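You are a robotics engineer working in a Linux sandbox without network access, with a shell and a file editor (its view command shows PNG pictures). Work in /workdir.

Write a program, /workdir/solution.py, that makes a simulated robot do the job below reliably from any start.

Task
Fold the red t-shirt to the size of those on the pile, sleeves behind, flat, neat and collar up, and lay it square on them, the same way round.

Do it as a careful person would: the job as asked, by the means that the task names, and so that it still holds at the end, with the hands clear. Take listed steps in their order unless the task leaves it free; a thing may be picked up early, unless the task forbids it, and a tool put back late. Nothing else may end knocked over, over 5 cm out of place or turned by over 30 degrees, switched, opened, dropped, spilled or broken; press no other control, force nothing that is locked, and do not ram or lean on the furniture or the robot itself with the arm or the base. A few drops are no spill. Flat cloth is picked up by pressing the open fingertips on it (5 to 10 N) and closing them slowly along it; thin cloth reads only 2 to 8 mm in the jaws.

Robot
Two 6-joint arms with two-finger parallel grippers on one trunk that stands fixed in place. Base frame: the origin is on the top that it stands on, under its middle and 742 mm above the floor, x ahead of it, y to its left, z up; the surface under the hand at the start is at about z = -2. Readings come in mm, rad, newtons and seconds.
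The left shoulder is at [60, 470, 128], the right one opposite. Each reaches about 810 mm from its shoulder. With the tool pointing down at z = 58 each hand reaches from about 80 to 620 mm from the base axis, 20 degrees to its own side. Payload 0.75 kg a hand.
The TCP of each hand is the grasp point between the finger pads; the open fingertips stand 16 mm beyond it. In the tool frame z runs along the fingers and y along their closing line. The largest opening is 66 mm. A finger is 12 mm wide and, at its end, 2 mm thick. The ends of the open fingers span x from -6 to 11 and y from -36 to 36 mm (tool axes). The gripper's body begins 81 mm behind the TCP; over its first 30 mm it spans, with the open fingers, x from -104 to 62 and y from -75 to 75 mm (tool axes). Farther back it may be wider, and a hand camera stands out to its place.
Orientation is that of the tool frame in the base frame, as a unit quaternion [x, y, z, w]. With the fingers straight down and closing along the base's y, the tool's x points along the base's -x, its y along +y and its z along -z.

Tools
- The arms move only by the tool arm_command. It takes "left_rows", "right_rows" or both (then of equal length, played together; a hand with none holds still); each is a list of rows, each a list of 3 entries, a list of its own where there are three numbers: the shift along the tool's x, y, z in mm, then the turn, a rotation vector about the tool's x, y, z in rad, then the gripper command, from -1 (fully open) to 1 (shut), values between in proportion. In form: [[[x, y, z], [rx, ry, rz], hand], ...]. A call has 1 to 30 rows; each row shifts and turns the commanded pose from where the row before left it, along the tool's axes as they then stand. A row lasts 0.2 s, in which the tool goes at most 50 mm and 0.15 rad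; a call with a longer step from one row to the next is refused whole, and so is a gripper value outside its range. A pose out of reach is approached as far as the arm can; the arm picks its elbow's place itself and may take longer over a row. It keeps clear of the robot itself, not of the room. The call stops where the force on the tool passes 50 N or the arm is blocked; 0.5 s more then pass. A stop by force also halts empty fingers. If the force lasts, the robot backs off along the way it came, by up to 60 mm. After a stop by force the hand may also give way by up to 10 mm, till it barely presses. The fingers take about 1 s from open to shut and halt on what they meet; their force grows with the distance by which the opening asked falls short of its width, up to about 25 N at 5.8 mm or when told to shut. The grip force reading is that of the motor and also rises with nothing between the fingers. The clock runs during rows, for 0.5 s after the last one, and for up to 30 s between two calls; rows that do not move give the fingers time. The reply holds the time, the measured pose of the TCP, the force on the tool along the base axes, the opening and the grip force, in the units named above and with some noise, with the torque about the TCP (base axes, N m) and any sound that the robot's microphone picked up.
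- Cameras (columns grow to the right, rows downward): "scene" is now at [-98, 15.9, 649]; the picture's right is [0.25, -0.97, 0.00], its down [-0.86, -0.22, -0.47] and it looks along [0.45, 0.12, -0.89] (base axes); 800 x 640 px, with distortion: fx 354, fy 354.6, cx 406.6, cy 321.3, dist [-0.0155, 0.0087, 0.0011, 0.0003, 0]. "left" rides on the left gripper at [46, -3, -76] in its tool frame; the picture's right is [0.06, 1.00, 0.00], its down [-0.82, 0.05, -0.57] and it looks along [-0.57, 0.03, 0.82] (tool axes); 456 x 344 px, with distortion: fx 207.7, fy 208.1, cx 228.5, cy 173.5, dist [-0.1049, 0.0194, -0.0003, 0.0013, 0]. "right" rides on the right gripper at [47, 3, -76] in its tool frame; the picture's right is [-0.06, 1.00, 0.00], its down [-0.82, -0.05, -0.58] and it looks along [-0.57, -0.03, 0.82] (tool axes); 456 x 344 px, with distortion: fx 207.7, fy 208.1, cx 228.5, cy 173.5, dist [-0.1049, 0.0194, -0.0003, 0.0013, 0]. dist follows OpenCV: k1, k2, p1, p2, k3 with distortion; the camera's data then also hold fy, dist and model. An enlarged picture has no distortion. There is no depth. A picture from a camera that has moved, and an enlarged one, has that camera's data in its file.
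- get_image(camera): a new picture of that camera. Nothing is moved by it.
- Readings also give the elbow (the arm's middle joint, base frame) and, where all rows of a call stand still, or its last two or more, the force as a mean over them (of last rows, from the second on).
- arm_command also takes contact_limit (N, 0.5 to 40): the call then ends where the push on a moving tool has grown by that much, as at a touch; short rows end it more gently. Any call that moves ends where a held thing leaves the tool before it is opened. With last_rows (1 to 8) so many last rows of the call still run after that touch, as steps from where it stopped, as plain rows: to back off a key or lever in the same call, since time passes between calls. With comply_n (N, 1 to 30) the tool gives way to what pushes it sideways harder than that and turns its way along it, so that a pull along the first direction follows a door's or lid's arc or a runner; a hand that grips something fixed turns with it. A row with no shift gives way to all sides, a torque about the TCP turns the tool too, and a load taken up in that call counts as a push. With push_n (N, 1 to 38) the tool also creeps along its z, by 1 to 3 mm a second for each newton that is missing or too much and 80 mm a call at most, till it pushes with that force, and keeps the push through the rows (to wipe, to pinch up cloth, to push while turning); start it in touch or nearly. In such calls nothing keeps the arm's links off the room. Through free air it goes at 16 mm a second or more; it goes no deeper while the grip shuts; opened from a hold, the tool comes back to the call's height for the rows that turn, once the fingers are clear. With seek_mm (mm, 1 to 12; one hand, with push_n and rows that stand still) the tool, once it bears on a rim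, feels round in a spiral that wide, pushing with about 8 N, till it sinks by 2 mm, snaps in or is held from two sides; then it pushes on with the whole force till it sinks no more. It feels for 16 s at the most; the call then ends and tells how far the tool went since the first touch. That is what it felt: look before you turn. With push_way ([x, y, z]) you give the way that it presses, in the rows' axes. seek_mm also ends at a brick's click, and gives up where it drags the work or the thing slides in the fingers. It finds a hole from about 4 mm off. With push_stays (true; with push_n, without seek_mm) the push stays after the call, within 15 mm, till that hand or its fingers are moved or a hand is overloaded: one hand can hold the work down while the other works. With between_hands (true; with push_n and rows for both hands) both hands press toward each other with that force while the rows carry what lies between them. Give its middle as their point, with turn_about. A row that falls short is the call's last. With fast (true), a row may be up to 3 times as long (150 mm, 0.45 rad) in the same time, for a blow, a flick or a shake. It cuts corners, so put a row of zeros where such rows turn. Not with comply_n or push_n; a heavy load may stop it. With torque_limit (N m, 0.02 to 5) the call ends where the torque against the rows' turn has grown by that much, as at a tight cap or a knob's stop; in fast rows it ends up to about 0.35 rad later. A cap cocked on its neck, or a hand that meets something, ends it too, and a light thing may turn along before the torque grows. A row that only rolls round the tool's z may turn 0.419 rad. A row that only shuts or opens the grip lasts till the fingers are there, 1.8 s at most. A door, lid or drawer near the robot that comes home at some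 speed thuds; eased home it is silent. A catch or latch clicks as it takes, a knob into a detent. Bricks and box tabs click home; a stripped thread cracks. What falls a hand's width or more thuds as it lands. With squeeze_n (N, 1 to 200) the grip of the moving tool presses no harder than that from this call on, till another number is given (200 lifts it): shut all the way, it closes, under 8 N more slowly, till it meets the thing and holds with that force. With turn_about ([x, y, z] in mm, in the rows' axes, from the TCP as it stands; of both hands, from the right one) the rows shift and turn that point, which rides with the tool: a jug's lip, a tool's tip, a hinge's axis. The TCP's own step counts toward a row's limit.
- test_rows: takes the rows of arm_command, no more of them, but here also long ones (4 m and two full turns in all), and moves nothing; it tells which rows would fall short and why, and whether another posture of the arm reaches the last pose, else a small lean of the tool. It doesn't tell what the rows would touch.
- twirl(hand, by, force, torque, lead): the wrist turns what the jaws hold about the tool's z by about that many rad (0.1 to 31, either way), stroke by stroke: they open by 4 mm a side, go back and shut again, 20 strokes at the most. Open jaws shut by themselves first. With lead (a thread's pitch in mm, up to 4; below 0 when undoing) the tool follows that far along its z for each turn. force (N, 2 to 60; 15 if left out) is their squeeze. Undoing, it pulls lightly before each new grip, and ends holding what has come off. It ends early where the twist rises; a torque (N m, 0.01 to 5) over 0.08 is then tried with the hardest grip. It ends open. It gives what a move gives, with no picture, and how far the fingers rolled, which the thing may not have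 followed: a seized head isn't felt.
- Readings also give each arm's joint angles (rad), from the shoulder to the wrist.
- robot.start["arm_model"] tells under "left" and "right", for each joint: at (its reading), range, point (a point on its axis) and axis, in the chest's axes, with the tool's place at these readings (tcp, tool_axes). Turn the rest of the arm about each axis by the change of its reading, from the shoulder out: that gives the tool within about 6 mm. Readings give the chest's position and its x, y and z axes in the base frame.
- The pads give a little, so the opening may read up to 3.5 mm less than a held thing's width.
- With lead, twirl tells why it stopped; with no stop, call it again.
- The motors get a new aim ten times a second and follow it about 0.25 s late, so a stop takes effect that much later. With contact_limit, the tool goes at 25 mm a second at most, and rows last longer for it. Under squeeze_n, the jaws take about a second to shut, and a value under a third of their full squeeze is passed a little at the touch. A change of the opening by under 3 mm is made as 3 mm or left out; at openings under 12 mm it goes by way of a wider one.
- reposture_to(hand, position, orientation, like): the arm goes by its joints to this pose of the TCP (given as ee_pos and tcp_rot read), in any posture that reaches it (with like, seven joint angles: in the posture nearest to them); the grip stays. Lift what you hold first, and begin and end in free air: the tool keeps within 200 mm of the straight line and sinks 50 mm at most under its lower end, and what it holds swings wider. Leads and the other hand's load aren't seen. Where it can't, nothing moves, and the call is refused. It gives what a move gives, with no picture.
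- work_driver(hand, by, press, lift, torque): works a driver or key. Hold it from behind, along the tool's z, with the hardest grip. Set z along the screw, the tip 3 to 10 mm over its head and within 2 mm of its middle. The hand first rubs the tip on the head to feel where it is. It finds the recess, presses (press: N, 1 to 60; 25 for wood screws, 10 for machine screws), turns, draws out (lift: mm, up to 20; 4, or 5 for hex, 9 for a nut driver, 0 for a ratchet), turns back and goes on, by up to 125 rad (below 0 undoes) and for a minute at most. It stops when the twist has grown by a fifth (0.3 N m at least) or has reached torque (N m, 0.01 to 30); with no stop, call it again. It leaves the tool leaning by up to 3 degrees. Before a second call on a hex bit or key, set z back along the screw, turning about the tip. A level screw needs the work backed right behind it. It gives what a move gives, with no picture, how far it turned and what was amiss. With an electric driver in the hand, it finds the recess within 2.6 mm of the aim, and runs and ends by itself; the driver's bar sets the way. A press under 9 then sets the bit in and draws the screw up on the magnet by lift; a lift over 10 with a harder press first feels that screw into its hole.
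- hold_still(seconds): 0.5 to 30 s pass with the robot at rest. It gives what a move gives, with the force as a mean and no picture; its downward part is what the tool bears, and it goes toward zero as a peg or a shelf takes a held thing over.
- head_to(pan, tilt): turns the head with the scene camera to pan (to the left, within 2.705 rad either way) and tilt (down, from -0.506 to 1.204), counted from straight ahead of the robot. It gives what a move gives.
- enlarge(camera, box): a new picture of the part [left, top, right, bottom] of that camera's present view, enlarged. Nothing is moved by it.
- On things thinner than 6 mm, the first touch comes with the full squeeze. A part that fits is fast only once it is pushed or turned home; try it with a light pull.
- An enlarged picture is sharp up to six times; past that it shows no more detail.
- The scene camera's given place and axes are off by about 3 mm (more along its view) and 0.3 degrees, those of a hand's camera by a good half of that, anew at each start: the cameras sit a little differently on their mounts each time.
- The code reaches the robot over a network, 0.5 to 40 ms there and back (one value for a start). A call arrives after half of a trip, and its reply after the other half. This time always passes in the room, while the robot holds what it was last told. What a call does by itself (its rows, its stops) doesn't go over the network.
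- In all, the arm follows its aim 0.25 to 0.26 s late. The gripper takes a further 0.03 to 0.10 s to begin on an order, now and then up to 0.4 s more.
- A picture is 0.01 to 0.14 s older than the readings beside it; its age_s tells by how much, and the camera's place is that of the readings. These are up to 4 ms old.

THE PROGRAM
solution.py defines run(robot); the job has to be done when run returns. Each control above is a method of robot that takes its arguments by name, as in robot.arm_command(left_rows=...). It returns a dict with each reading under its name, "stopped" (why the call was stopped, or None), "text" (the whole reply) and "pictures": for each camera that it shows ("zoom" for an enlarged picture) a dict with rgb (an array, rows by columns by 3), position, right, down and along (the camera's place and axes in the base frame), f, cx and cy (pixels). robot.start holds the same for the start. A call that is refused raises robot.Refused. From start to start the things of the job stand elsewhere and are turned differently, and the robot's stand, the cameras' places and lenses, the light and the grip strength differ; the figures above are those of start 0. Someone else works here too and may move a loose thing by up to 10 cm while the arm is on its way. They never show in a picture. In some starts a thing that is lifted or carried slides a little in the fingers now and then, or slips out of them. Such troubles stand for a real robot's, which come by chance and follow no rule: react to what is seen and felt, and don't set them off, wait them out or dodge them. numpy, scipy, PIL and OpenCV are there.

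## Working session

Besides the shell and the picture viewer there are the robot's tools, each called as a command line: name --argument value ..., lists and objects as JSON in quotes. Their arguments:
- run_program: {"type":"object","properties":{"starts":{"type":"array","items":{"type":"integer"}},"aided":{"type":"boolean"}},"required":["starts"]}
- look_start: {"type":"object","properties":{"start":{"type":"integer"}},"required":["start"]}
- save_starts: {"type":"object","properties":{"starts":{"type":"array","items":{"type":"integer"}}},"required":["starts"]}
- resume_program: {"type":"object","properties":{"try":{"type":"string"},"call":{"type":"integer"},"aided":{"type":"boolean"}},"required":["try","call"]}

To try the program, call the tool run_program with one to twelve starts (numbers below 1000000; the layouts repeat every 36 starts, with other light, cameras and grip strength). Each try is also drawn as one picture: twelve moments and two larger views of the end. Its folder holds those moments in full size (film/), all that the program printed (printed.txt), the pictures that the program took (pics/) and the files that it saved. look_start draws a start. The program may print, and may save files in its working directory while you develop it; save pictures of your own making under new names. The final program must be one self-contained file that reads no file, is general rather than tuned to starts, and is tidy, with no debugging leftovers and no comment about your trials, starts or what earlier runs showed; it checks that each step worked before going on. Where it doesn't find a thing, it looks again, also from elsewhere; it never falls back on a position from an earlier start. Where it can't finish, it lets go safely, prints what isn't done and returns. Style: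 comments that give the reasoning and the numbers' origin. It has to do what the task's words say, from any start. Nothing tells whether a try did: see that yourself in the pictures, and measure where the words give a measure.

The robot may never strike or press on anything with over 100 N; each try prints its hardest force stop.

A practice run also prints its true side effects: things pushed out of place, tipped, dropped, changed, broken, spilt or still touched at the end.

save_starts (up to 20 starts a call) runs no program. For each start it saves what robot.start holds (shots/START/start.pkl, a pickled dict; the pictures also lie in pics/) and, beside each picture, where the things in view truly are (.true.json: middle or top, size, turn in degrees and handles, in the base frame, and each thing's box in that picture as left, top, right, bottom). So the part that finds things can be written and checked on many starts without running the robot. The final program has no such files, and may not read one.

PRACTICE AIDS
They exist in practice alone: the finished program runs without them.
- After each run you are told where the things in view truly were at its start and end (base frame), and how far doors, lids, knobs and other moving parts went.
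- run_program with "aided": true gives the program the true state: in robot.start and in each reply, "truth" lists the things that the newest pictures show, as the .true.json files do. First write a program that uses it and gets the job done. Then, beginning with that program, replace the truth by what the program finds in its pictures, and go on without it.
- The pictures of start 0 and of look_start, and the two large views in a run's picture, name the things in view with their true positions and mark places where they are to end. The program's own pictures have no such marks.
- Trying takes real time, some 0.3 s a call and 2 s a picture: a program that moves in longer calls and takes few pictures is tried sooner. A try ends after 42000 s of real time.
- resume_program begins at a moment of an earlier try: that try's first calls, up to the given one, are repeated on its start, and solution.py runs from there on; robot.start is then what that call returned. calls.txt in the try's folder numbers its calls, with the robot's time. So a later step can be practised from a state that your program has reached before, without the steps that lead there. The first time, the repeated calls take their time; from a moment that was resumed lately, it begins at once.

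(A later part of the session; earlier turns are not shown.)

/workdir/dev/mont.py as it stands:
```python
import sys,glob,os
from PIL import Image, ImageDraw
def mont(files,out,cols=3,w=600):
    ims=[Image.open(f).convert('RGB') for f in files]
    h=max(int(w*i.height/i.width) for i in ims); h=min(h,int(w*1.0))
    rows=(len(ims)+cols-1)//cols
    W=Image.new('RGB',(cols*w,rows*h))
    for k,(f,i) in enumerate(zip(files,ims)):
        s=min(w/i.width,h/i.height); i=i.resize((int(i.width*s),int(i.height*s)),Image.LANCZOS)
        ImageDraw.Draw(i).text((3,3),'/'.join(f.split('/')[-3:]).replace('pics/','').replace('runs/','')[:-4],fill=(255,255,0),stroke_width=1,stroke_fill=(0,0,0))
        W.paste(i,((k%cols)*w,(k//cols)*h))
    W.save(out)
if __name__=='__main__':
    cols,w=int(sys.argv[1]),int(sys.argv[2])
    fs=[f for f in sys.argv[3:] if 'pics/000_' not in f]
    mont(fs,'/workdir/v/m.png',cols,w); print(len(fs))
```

View /workdir/v/m.png

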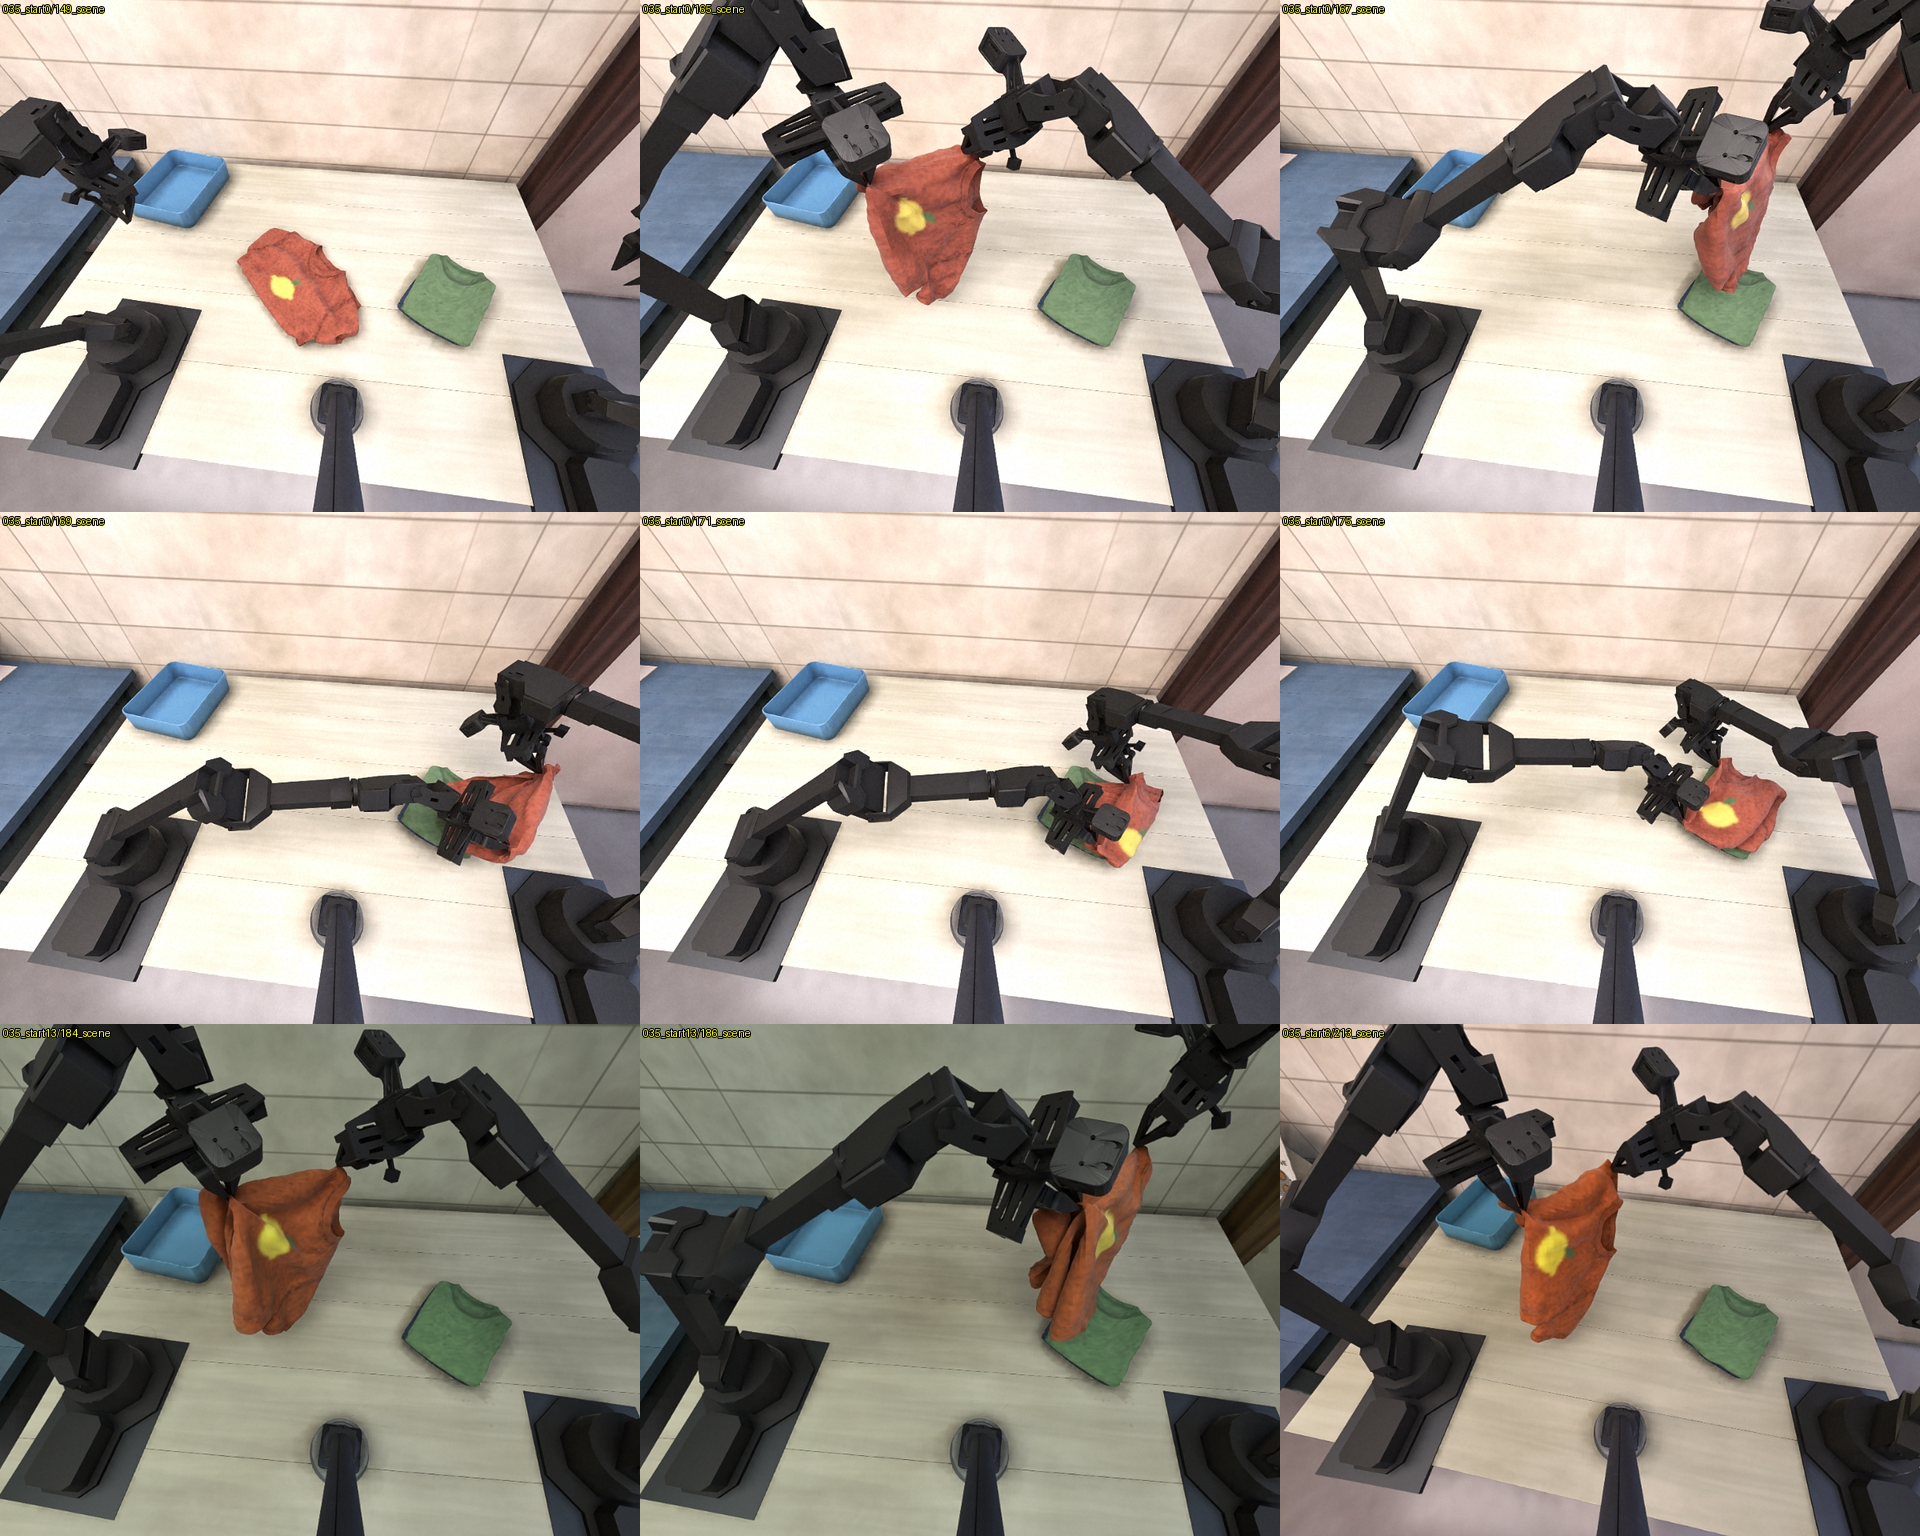

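```bash
cd /workdir && for s in 0 6 8 20 22; do echo == $s; sed -n '/^END/,$p' runs/035_start$s/log.txt | grep -E "PUSH|TOP|LOOK|END" | sed "s/'own_corners.*lies_open//" | cut -c1-170; done; echo; for s in 1 20 16 22 13; do echo == $s; sed -n '1,/^FETCH/p' runs/035_start$s/log.txt | grep -E "PUSH|PILE|shove n[0-9][0-9]|Failed" | cut -c1-200; done
```

```text
== 0
END ['(70,22)42', '(71,24)39', '(31,-19)38', '(20,17)64', '(112,21)43']
PUSH (281,-377)->(365,-237) f  63> 102 l0.55
LOOK t09 call 175 area 41 {'centre': [294, -185, 54], 'top_z': 86, ': 0.29, 'neck': [399, -147, 43]}
TOP (299,-186) 10 237x188 []
== 6
END ['(82,33)44', '(45,3)41', '(-89,34)35', '(10,-24)57', '(59,-56)55']
PUSH (406,-294)->(259,-164) f 151>-160 l0.55
LOOK t12 call 219 area 39 {'centre': [139, -230, 48], 'top_z': 80, ': 0.27, 'neck': [249, -250, 55]}
TOP (155,-233) 1 216x192 []
PUSH (322,-179)->(255,-183) f-171>-167 l0.55
LOOK t13 call 226 area 39 {'centre': [131, -231, 48], 'top_z': 80, ': 0.27, 'neck': [241, -248, 55]}
TOP (147,-234) 3 215x192 []
PUSH (311,-168)->(248,-176) f-169>-166 l0.55
LOOK t14 call 233 area 39 {'centre': [128, -231, 48], 'top_z': 80, ': 0.27, 'neck': [239, -246, 55]}
TOP (144,-234) 4 215x192 []
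PUSH (310,-180)->(252,-194) f-168>-168 l0.55
LOOK t15 call 240 area 39 {'centre': [126, -232, 48], 'top_z': 79, ': 0.27, 'neck': [236, -247, 55]}
TOP (141,-235) 4 214x192 []
PUSH (307,-180)->(251,-194) f-169>-169 l0.55
LOOK t16 call 247 area 39 {'centre': [126, -232, 48], 'top_z': 79, ': 0.27, 'neck': [236, -247, 55]}
TOP (141,-235) 4 214x192 []
PUSH (307,-181)->(251,-194) f-169>-169 l0.55
LOOK t17 call 254 area 39 {'centre': [126, -232, 48], 'top_z': 79, ': 0.27, 'neck': [236, -247, 55]}
TOP (141,-235) 4 214x192 []
== 8
END ['(80,43)43', '(67,16)37', '(-9,60)36', '(16,-20)60', '(85,-13)41']
PUSH (160,-177)->(224,-240) f -26> -14 l0.55
LOOK t09 call 164 area 36 {'centre': [299, -264, 50], 'top_z': 77, ': 0.25, 'neck': [400, -305, 40]}
TOP (315,-274) -18 223x175 [('green', [325.0, -259.0, 23.0]), ('blue ', [331.0, -256.0, 4.0])]
PUSH (343,-151)->(269,-307) f-103> -69 l0.55
LOOK t10 call 171 area 38 {'centre': [278, -396, 50], 'top_z': 77, ': 0.25, 'neck': [387, -377, 42]}
TOP (291,-400) 14 219x183 [('green', [298.0, -378.0, 23.0]), ('blue ', [302.0, -373.0, 4.0])]
== 20
END ['(81,37)36', '(65,1)36', '(-71,50)33', '(2,11)50', '(61,-27)50']
PUSH (144,-180)->(295,-254) f -24> -27 l0.55
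LOOK t12 call 187 area 40 {'centre': [347, -275, 44], 'top_z': 70, ': 0.26, 'neck': [424, -342, 50]}
TOP (348,-282) -28 232x186 [('blue ', [371.0, -318.0, 4.0]), ('green', [374.0, -300.0, 22.0])]
PUSH (415,-186)->(372,-355) f-111>-128 l0.55
LOOK t13 call 194 area 40 {'centre': [312, -376, 44], 'top_z': 70, ': 0.26, 'neck': [368, -463, 50]}
TOP (311,-384) -43 241x181 [('green', [336.0, -405.0, 22.0]), ('blue ', [329.0, -422.0, 4.0])]
== 22
END ['(53,40)36', '(-15,18)46', '(19,15)33', '(7,-23)61', '(90,52)35']
PUSH (148,-220)->(247,-275) f -20>   2 l0.55
LOOK t12 call 207 area 37 {'centre': [312, -234, 47], 'top_z': 73, ': 0.25, 'neck': [431, -216, 36]}
TOP (327,-223) 1 228x174 [('green', [338.0, -244.0, 21.0]), ('blue ', [342.0, -238.0, 2.0])]
PUSH (469,-222)->(337,-185) f 178>-156 l0.55
LOOK t13 call 215 area 38 {'centre': [233, -246, 46], 'top_z': 73, ': 0.26, 'neck': [335, -183, 34]}
TOP (248,-230) 23 225x178 [('green', [260.0, -245.0, 21.0]), ('blue ', [260.0, -238.0, 2.0])]

== 1
PILE (169,-260) -19 212x177 [('green', [168.0, -260.0, 24.0]), ('blue ', [176.0, -256.0, 4.0])]
PUSH (29,-249)->(168,-248) f -19> -23 l0.55
#10 [32 14.0] _/shove n12 | r [ 142 -238    6] F[ 0 -3  0] o66.0  
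PILE (261,-264) -28 204x179 [('green', [260.0, -265.0, 24.0]), ('blue ', [267.0, -262.0, 4.0])]
PUSH (227,-381)->(261,-331) f  62>  67 l0.45
    print(f'PUSH {c2(p[0].place)}->{c2(p[-2].place)} f{np.degrees(np.angle(p[0].facing)):4.0f}>{np.degrees(np.angle(p[-1].facing)):4.0f} l{p[0].lean:.2f}'); return old(s, p)
    raise Failed(stopped or short[0])
<run_path>.Failed: right hand out of reach, approached as far as the arm can: row 22 (row 22: the arm would meet the robot's body; short by 15
== 20
PILE (323,-411) -38 218x181 [('green', [326.0, -415.0, 24.0]), ('blue ', [335.0, -414.0, 4.0])]
== 16
PILE (273,-216) 42 213x179 [('green', [272.0, -209.0, 20.0])]
PUSH (339,-318)->(249,-247) f 132> 114 l0.55
#10 [27 14.9] _/shove n12 | r [ 262 -275    2] F[ 3  1 -3] o66.0  
PILE (240,-175) 24 217x173 []
PUSH (218,-57)->(324,-193) f 114>  67 l0.55
#19 [134 29.8] _/shove n17 | r [ 336 -165    5] F[-3 -7  0] o66.0  
PILE (262,-255) -19 220x170 [('green', [265.0, -255.0, 20.0]), ('blue ', [271.0, -248.0, 0.0])]
== 22
PILE (264,-240) 24 211x176 [('green', [264.0, -243.0, 22.0]), ('blue ', [267.0, -235.0, 2.0])]
PUSH (132,-277)->(234,-218) f  24>  11 l0.55
#10 [36 14.7] _/shove n11 | r [ 204 -225    5] F[ 0  4 -3] o66.0  
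PILE (329,-210) 14 203x179 [('green', [329.0, -214.0, 22.0])]
PUSH (461,-199)->(343,-284) f-166> 157 l0.45
#20 [76 33.8] _/shove n12 | r [ 369 -295    7] F[-5 -2  0] o66.0  
PILE (256,-220) -14 204x179 [('green', [256.0, -229.0, 22.0]), ('blue ', [261.0, -224.0, 2.0])]
PUSH (137,-152)->(213,-160) f -14> -23 l0.55
#29 [109 47.3] _/shove n11 | r [ 184 -150    7] F[ 0 -5  0] o66.0  
PILE (284,-229) -20 201x179 [('green', [283.0, -237.0, 22.0]), ('blue ', [289.0, -232.0, 2.0])]
== 13
PILE (339,-339) -14 216x180 [('green', [345.0, -336.0, 29.0]), ('blue ', [352.0, -332.0, 9.0])]
PUSH (318,-457)->(332,-346) f  76>  72 l0.55
#10 [35 16.1] _/shove n12 | r [ 322 -375    4] F[ 5  1 -2] o66.0  
PILE (349,-276) -18 220x174 [('green', [355.0, -276.0, 29.0]), ('blue ', [363.0, -273.0, 9.0])]
PUSH (477,-335)->(353,-301) f 162> 151 l0.45
#19 [68 28.6] _/shove n12 | r [ 379 -317   10] F[-6 -1  1] o66.0  
PILE (277,-233) -30 213x180 [('green', [282.0, -236.0, 29.0]), ('blue ', [289.0, -233.0, 9.0])]
```

```bash
cd /workdir && python3 dev/mont.py 6 320 runs/035_start3/t0[3-9].png runs/035_start31/t??.png runs/035_start24/t0[4-9].png runs/035_start18/t0[4-9].png runs/035_start18/t1?.png; grep -hE "^FLAT" runs/035_start*/log.txt runs/034_start*/log.txt | uniq | cut -c1-160
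```

```text
FLAT False 1.00 len 374 free 242 None ['(7,143)0', '(12,-143)2', '(303,-193)1', '(259,179)22', '(317,-49)6']
FLAT True 1.01 len 449 free 259 (266,2) ['(-223,146)8', '(-222,-146)3', '(74,-177)-1', '(99,224)3', '(196,-9)0']
FLAT True 1.01 len 449 free 259 (266,1) ['(-223,146)8', '(-222,-146)3', '(74,-177)-1', '(99,224)3', '(196,-9)0']
FLAT False 1.00 len 316 free 206 None ['(9,153)5', '(19,-116)2', '(289,-233)21', '(251,192)13', '(158,-26)8']
FLAT True 1.00 len 439 free 250 (263,-4) ['(-212,153)8', '(-208,-136)10', '(89,-143)0', '(90,176)1', '(204,-1)1']
FLAT True 1.00 len 439 free 250 (263,-4) ['(-211,153)8', '(-208,-136)10', '(89,-143)0', '(90,176)1', '(204,-1)1']
FLAT False 0.99 len 359 free 188 None ['(24,138)-5', '(3,-144)-8', '(346,-225)-1', '(89,-23)6', '(232,-122)-8']
FLAT True 0.99 len 449 free 260 (270,-3) ['(-226,156)-4', '(-224,-140)-8', '(99,-133)-8', '(84,178)-8', '(195,-7)-8']
FLAT False 1.00 len 439 free 259 None ['(14,-138)-5', '(11,153)-4', '(339,107)-1', '(269,-209)-6', '(409,-4)-3']
FLAT False 1.01 len 442 free 255 None ['(14,-149)-5', '(13,151)4', '(341,100)1', '(276,-214)-6', '(417,-8)-5']
FLAT False 0.99 len 456 free 260 (288,1) ['(13,144)7', '(9,-143)7', '(315,-197)-6', '(371,153)9', '(430,-0)-5']
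FLAT True 1.00 len 444 free 260 (279,4) ['(-237,141)15', '(-244,-145)3', '(82,-158)-6', '(111,174)18', '(180,-9)-5']
FLAT False 1.00 len 324 free 230 None ['(10,146)2', '(6,-137)-1', '(294,-246)18', '(271,216)17', '(181,-19)1']
FLAT True 1.01 len 443 free 250 (265,-0) ['(-214,145)6', '(-221,-146)5', '(72,-162)-5', '(86,174)-5', '(201,-3)-2']
FLAT True 1.01 len 443 free 250 (265,-0) ['(-214,145)6', '(-221,-146)5', '(72,-162)-5', '(85,174)-5', '(201,-3)-2']
FLAT False 1.00 len 315 free 235 None ['(7,152)-6', '(2,-155)3', '(235,-153)24', '(265,195)15', '(193,-2)-6']
FLAT True 1.01 len 434 free 246 (262,3) ['(-230,156)-2', '(-224,-151)4', '(77,-164)-7', '(87,156)-7', '(196,0)-6']
FLAT False 0.99 len 442 free 207 None ['(9,-106)17', '(-3,149)5', '(303,118)0', '(247,-185)0', '(399,13)0']
FLAT True 1.00 len 434 free 248 (269,19) ['(-224,140)1', '(-219,-137)3', '(131,-205)5', '(100,192)10', '(193,-5)13']
FLAT False 1.00 len 336 free 236 None ['(8,144)-2', '(1,-146)-2', '(303,-228)7', '(229,178)4', '(273,-47)0']
FLAT True 1.01 len 445 free 256 (264,3) ['(-226,149)4', '(-229,-149)7', '(88,-157)-3', '(96,161)-3', '(193,-6)-2']
FLAT True 1.01 len 445 free 256 (264,3) ['(-226,149)4', '(-229,-149)7', '(88,-157)-3', '(96,160)-3', '(193,-6)-2']
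FLAT False 0.99 len 430 free 221 None ['(24,-137)3', '(2,138)7', '(226,97)16', '(282,-199)-4', '(421,-1)0']
FLAT False 0.99 len 428 free 218 None ['(28,-138)-2', '(2,140)6', '(243,143)19', '(279,-205)-4', '(423,0)-1']
FLAT True 1.00 len 444 free 249 (265,-0) ['(-221,147)8', '(-227,-139)11', '(64,-184)-2', '(87,219)-3', '(194,-5)3']
FLAT True 1.00 len 444 free 250 (265,-0) ['(-221,147)8', '(-227,-139)11', '(64,-184)-2', '(87,219)-3', '(194,-5)3']
FLAT True 1.00 len 445 free 245 (264,1) ['(-213,142)9', '(-225,-142)8', '(68,-172)-4', '(79,200)-2', '(197,-5)1']
FLAT True 1.00 len 446 free 245 (264,1) ['(-213,142)9', '(-225,-142)8', '(68,-172)-4', '(79,200)-2', '(197,-5)1']
FLAT False 1.01 len 369 free 249 (269,1) ['(3,142)0', '(-0,-146)11', '(325,-178)2', '(252,187)25', '(328,-47)6']
FLAT True 1.01 len 443 free 250 (263,3) ['(-219,149)9', '(-221,-149)11', '(117,-181)1', '(66,171)-1', '(196,-5)0']
FLAT True 1.01 len 443 free 249 (263,3) ['(-219,149)9', '(-221,-149)11', '(117,-181)1', '(66,171)-1', '(196,-5)0']
FLAT False 1.00 len 314 free 180 None ['(16,151)3', '(10,-139)12', '(213,-237)6', '(271,190)27', '(199,-13)8']
FLAT True 1.01 len 437 free 254 (263,1) ['(-212,152)9', '(-214,-145)9', '(90,-216)1', '(105,230)2', '(205,-0)7']
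FLAT True 1.01 len 437 free 254 (263,0) ['(-212,152)9', '(-214,-145)9', '(90,-216)1', '(105,230)2', '(205,-0)7']
FLAT False 1.00 len 315 free 244 None ['(15,148)-3', '(-1,-153)-3', '(238,-148)24', '(305,197)3', '(189,2)-5']
FLAT True 1.00 len 447 free 260 (268,4) ['(-221,158)2', '(-227,-149)3', '(91,-142)-6', '(80,167)-6', '(199,-4)-5']
FLAT False 1.00 len 351 free 238 None ['(8,150)12', '(-1,-127)11', '(286,-242)25', '(330,204)17', '(213,-9)5']
FLAT True 1.00 len 448 free 257 (265,-4) ['(-216,148)15', '(-218,-141)7', '(93,-168)0', '(113,233)5', '(203,-8)3']
FLAT False 1.01 len 337 free 229 None ['(15,156)0', '(14,-138)1', '(319,-199)26', '(237,179)2', '(268,-47)0']
FLAT True 1.00 len 440 free 260 (262,1) ['(-199,156)1', '(-206,-141)0', '(92,-149)0', '(120,150)0', '(211,-11)1']
FLAT False 1.00 len 402 free 242 None ['(8,139)-2', '(-6,-156)6', '(303,-210)-3', '(243,171)3', '(345,-47)17']
FLAT True 1.01 len 436 free 253 (264,1) ['(-225,156)3', '(-230,-154)7', '(80,-175)-3', '(86,150)-3', '(193,-13)-2']
FLAT False 1.00 len 313 free 242 None ['(17,156)14', '(2,-141)0', '(276,-148)25', '(262,191)22', '(221,-11)-4']
FLAT True 1.00 len 438 free 254 (266,-1) ['(-223,146)0', '(-225,-138)7', '(87,-146)-4', '(83,180)-4', '(197,6)-4']
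FLAT False 1.00 len 310 free 240 None ['(16,151)-2', '(-1,-157)-2', '(222,-153)21', '(257,185)13', '(224,-17)-6']
FLAT True 1.01 len 435 free 256 (260,3) ['(-221,152)3', '(-220,-157)3', '(77,-204)-7', '(89,150)-4', '(202,-7)-6']
FLAT True 1.01 len 435 free 256 (260,3) ['(-220,152)3', '(-220,-157)3', '(77,-204)-7', '(89,150)-4', '(202,-7)-6']
FLAT True 0.99 len 446 free 247 (266,1) ['(-225,149)-2', '(-225,-138)12', '(70,-167)-2', '(97,227)1', '(195,-7)5']
FLAT True 0.99 len 448 free 251 (264,1) ['(-218,139)6', '(-220,-138)7', '(73,-159)-4', '(88,210)-4', '(200,-5)2']
FLAT False 1.01 len 304 free 211 None ['(18,150)-3', '(4,-156)-2', '(233,-157)23', '(217,168)11', '(248,-9)-3']
FLAT True 1.01 len 437 free 250 (262,4) ['(-216,150)4', '(-217,-154)5', '(89,-176)-5', '(97,160)-5', '(202,-1)-4']
FLAT True 1.01 len 438 free 250 (262,4) ['(-216,150)4', '(-217,-154)5', '(89,-176)-5', '(97,161)-5', '(202,-1)-4']Traceback (most recent call last):
  File "/workdir/dev/mont.py", line 16, in <module>
    mont(fs,'/workdir/v/m.png',cols,w); print(len(fs))
    ~~~~^^^^^^^^^^^^^^^^^^^^^^^^^^^^^^
  File "/workdir/dev/mont.py", line 4, in mont
    ims=[Image.open(f).convert('RGB') for f in files]
         ~~~~~~~~~~^^^
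    fp = builtins.open(filename, "rb")
FileNotFoundError: [Errno 2] No such file or directory: 'runs/035_start18/t1?.png'
```

View /workdir/v/m.png

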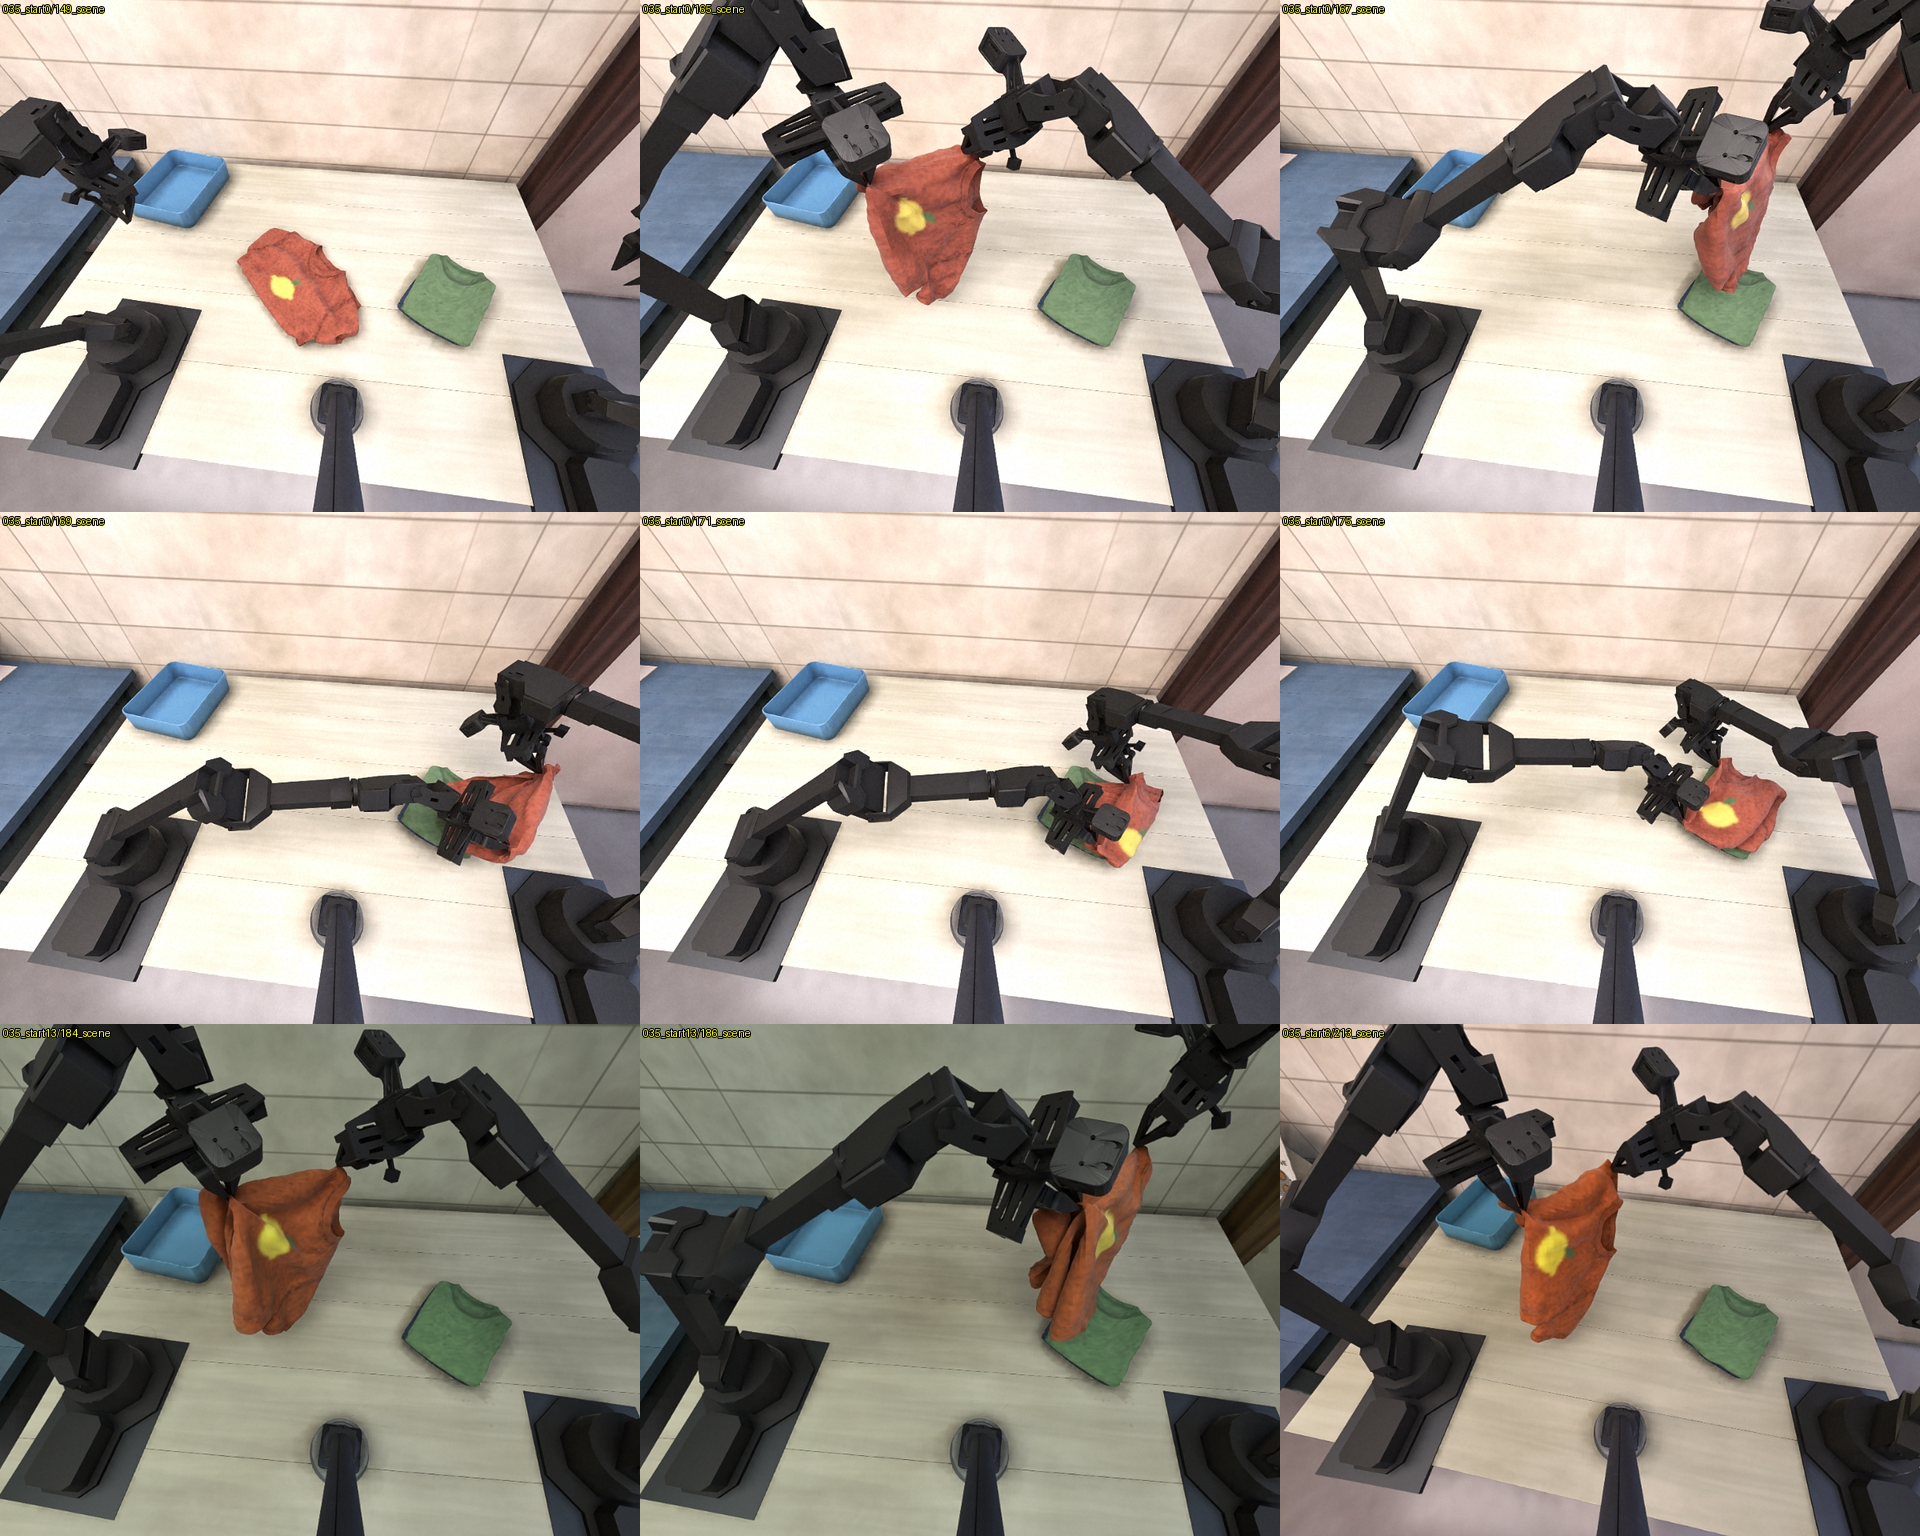

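```bash
cd /workdir && sed -i 's/    mont(fs,/    import os; fs=[f for f in fs if os.path.exists(f)]; mont(fs,/' dev/mont.py && python3 dev/mont.py 6 300 runs/035_start3/t0[4-9].png runs/035_start31/t??.png runs/035_start24/t0[4-9].png  && grep -E "PUSH|PILE|shove n[0-9][0-9]|FETCH" runs/035_start20/log.txt | cut -c1-170 | head -20
```

```text
15
PILE (323,-411) -38 218x181 [('green', [326.0, -415.0, 24.0]), ('blue ', [335.0, -414.0, 4.0])]
FETCH False
PILE (323,-411) -38 218x181 [('green', [326.0, -415.0, 24.0]), ('blue ', [335.0, -414.0, 4.0])]
PUSH (255,-511)->(337,-392) f  52>  52 l0.55
#88 [1241 118.5] _/shove n12 | r [ 318 -416   25] F[ 5  0 -2] o66.0  
PILE (370,-342) -41 224x170 [('blue ', [366.0, -366.0, 4.0]), ('green', [372.0, -348.0, 24.0])]
PUSH (468,-446)->(356,-301) f 139> 151 l0.55
#97 [1275 131.5] _/shove n18 | r [ 377 -315    8] F[-5 -1  1] o66.0  
PILE (266,-245) -24 215x172 [('blue ', [269.0, -268.0, 4.0]), ('green', [271.0, -250.0, 24.0])]
FETCH True
PILE (266,-245) -24 215x172 [('green', [271.0, -250.0, 24.0]), ('blue ', [269.0, -268.0, 4.0])]
PUSH (144,-180)->(295,-254) f -24> -27 l0.55
#183 [2637 256.6] _/shove n17 | r [ 265 -244    6] F[ 1  1 -2] o66.0  
PUSH (415,-186)->(372,-355) f-111>-128 l0.55
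#190 [2712 271.8] _/shove n18 | r [ 390 -330    9] F[-5 -3  1] o66.0  
```

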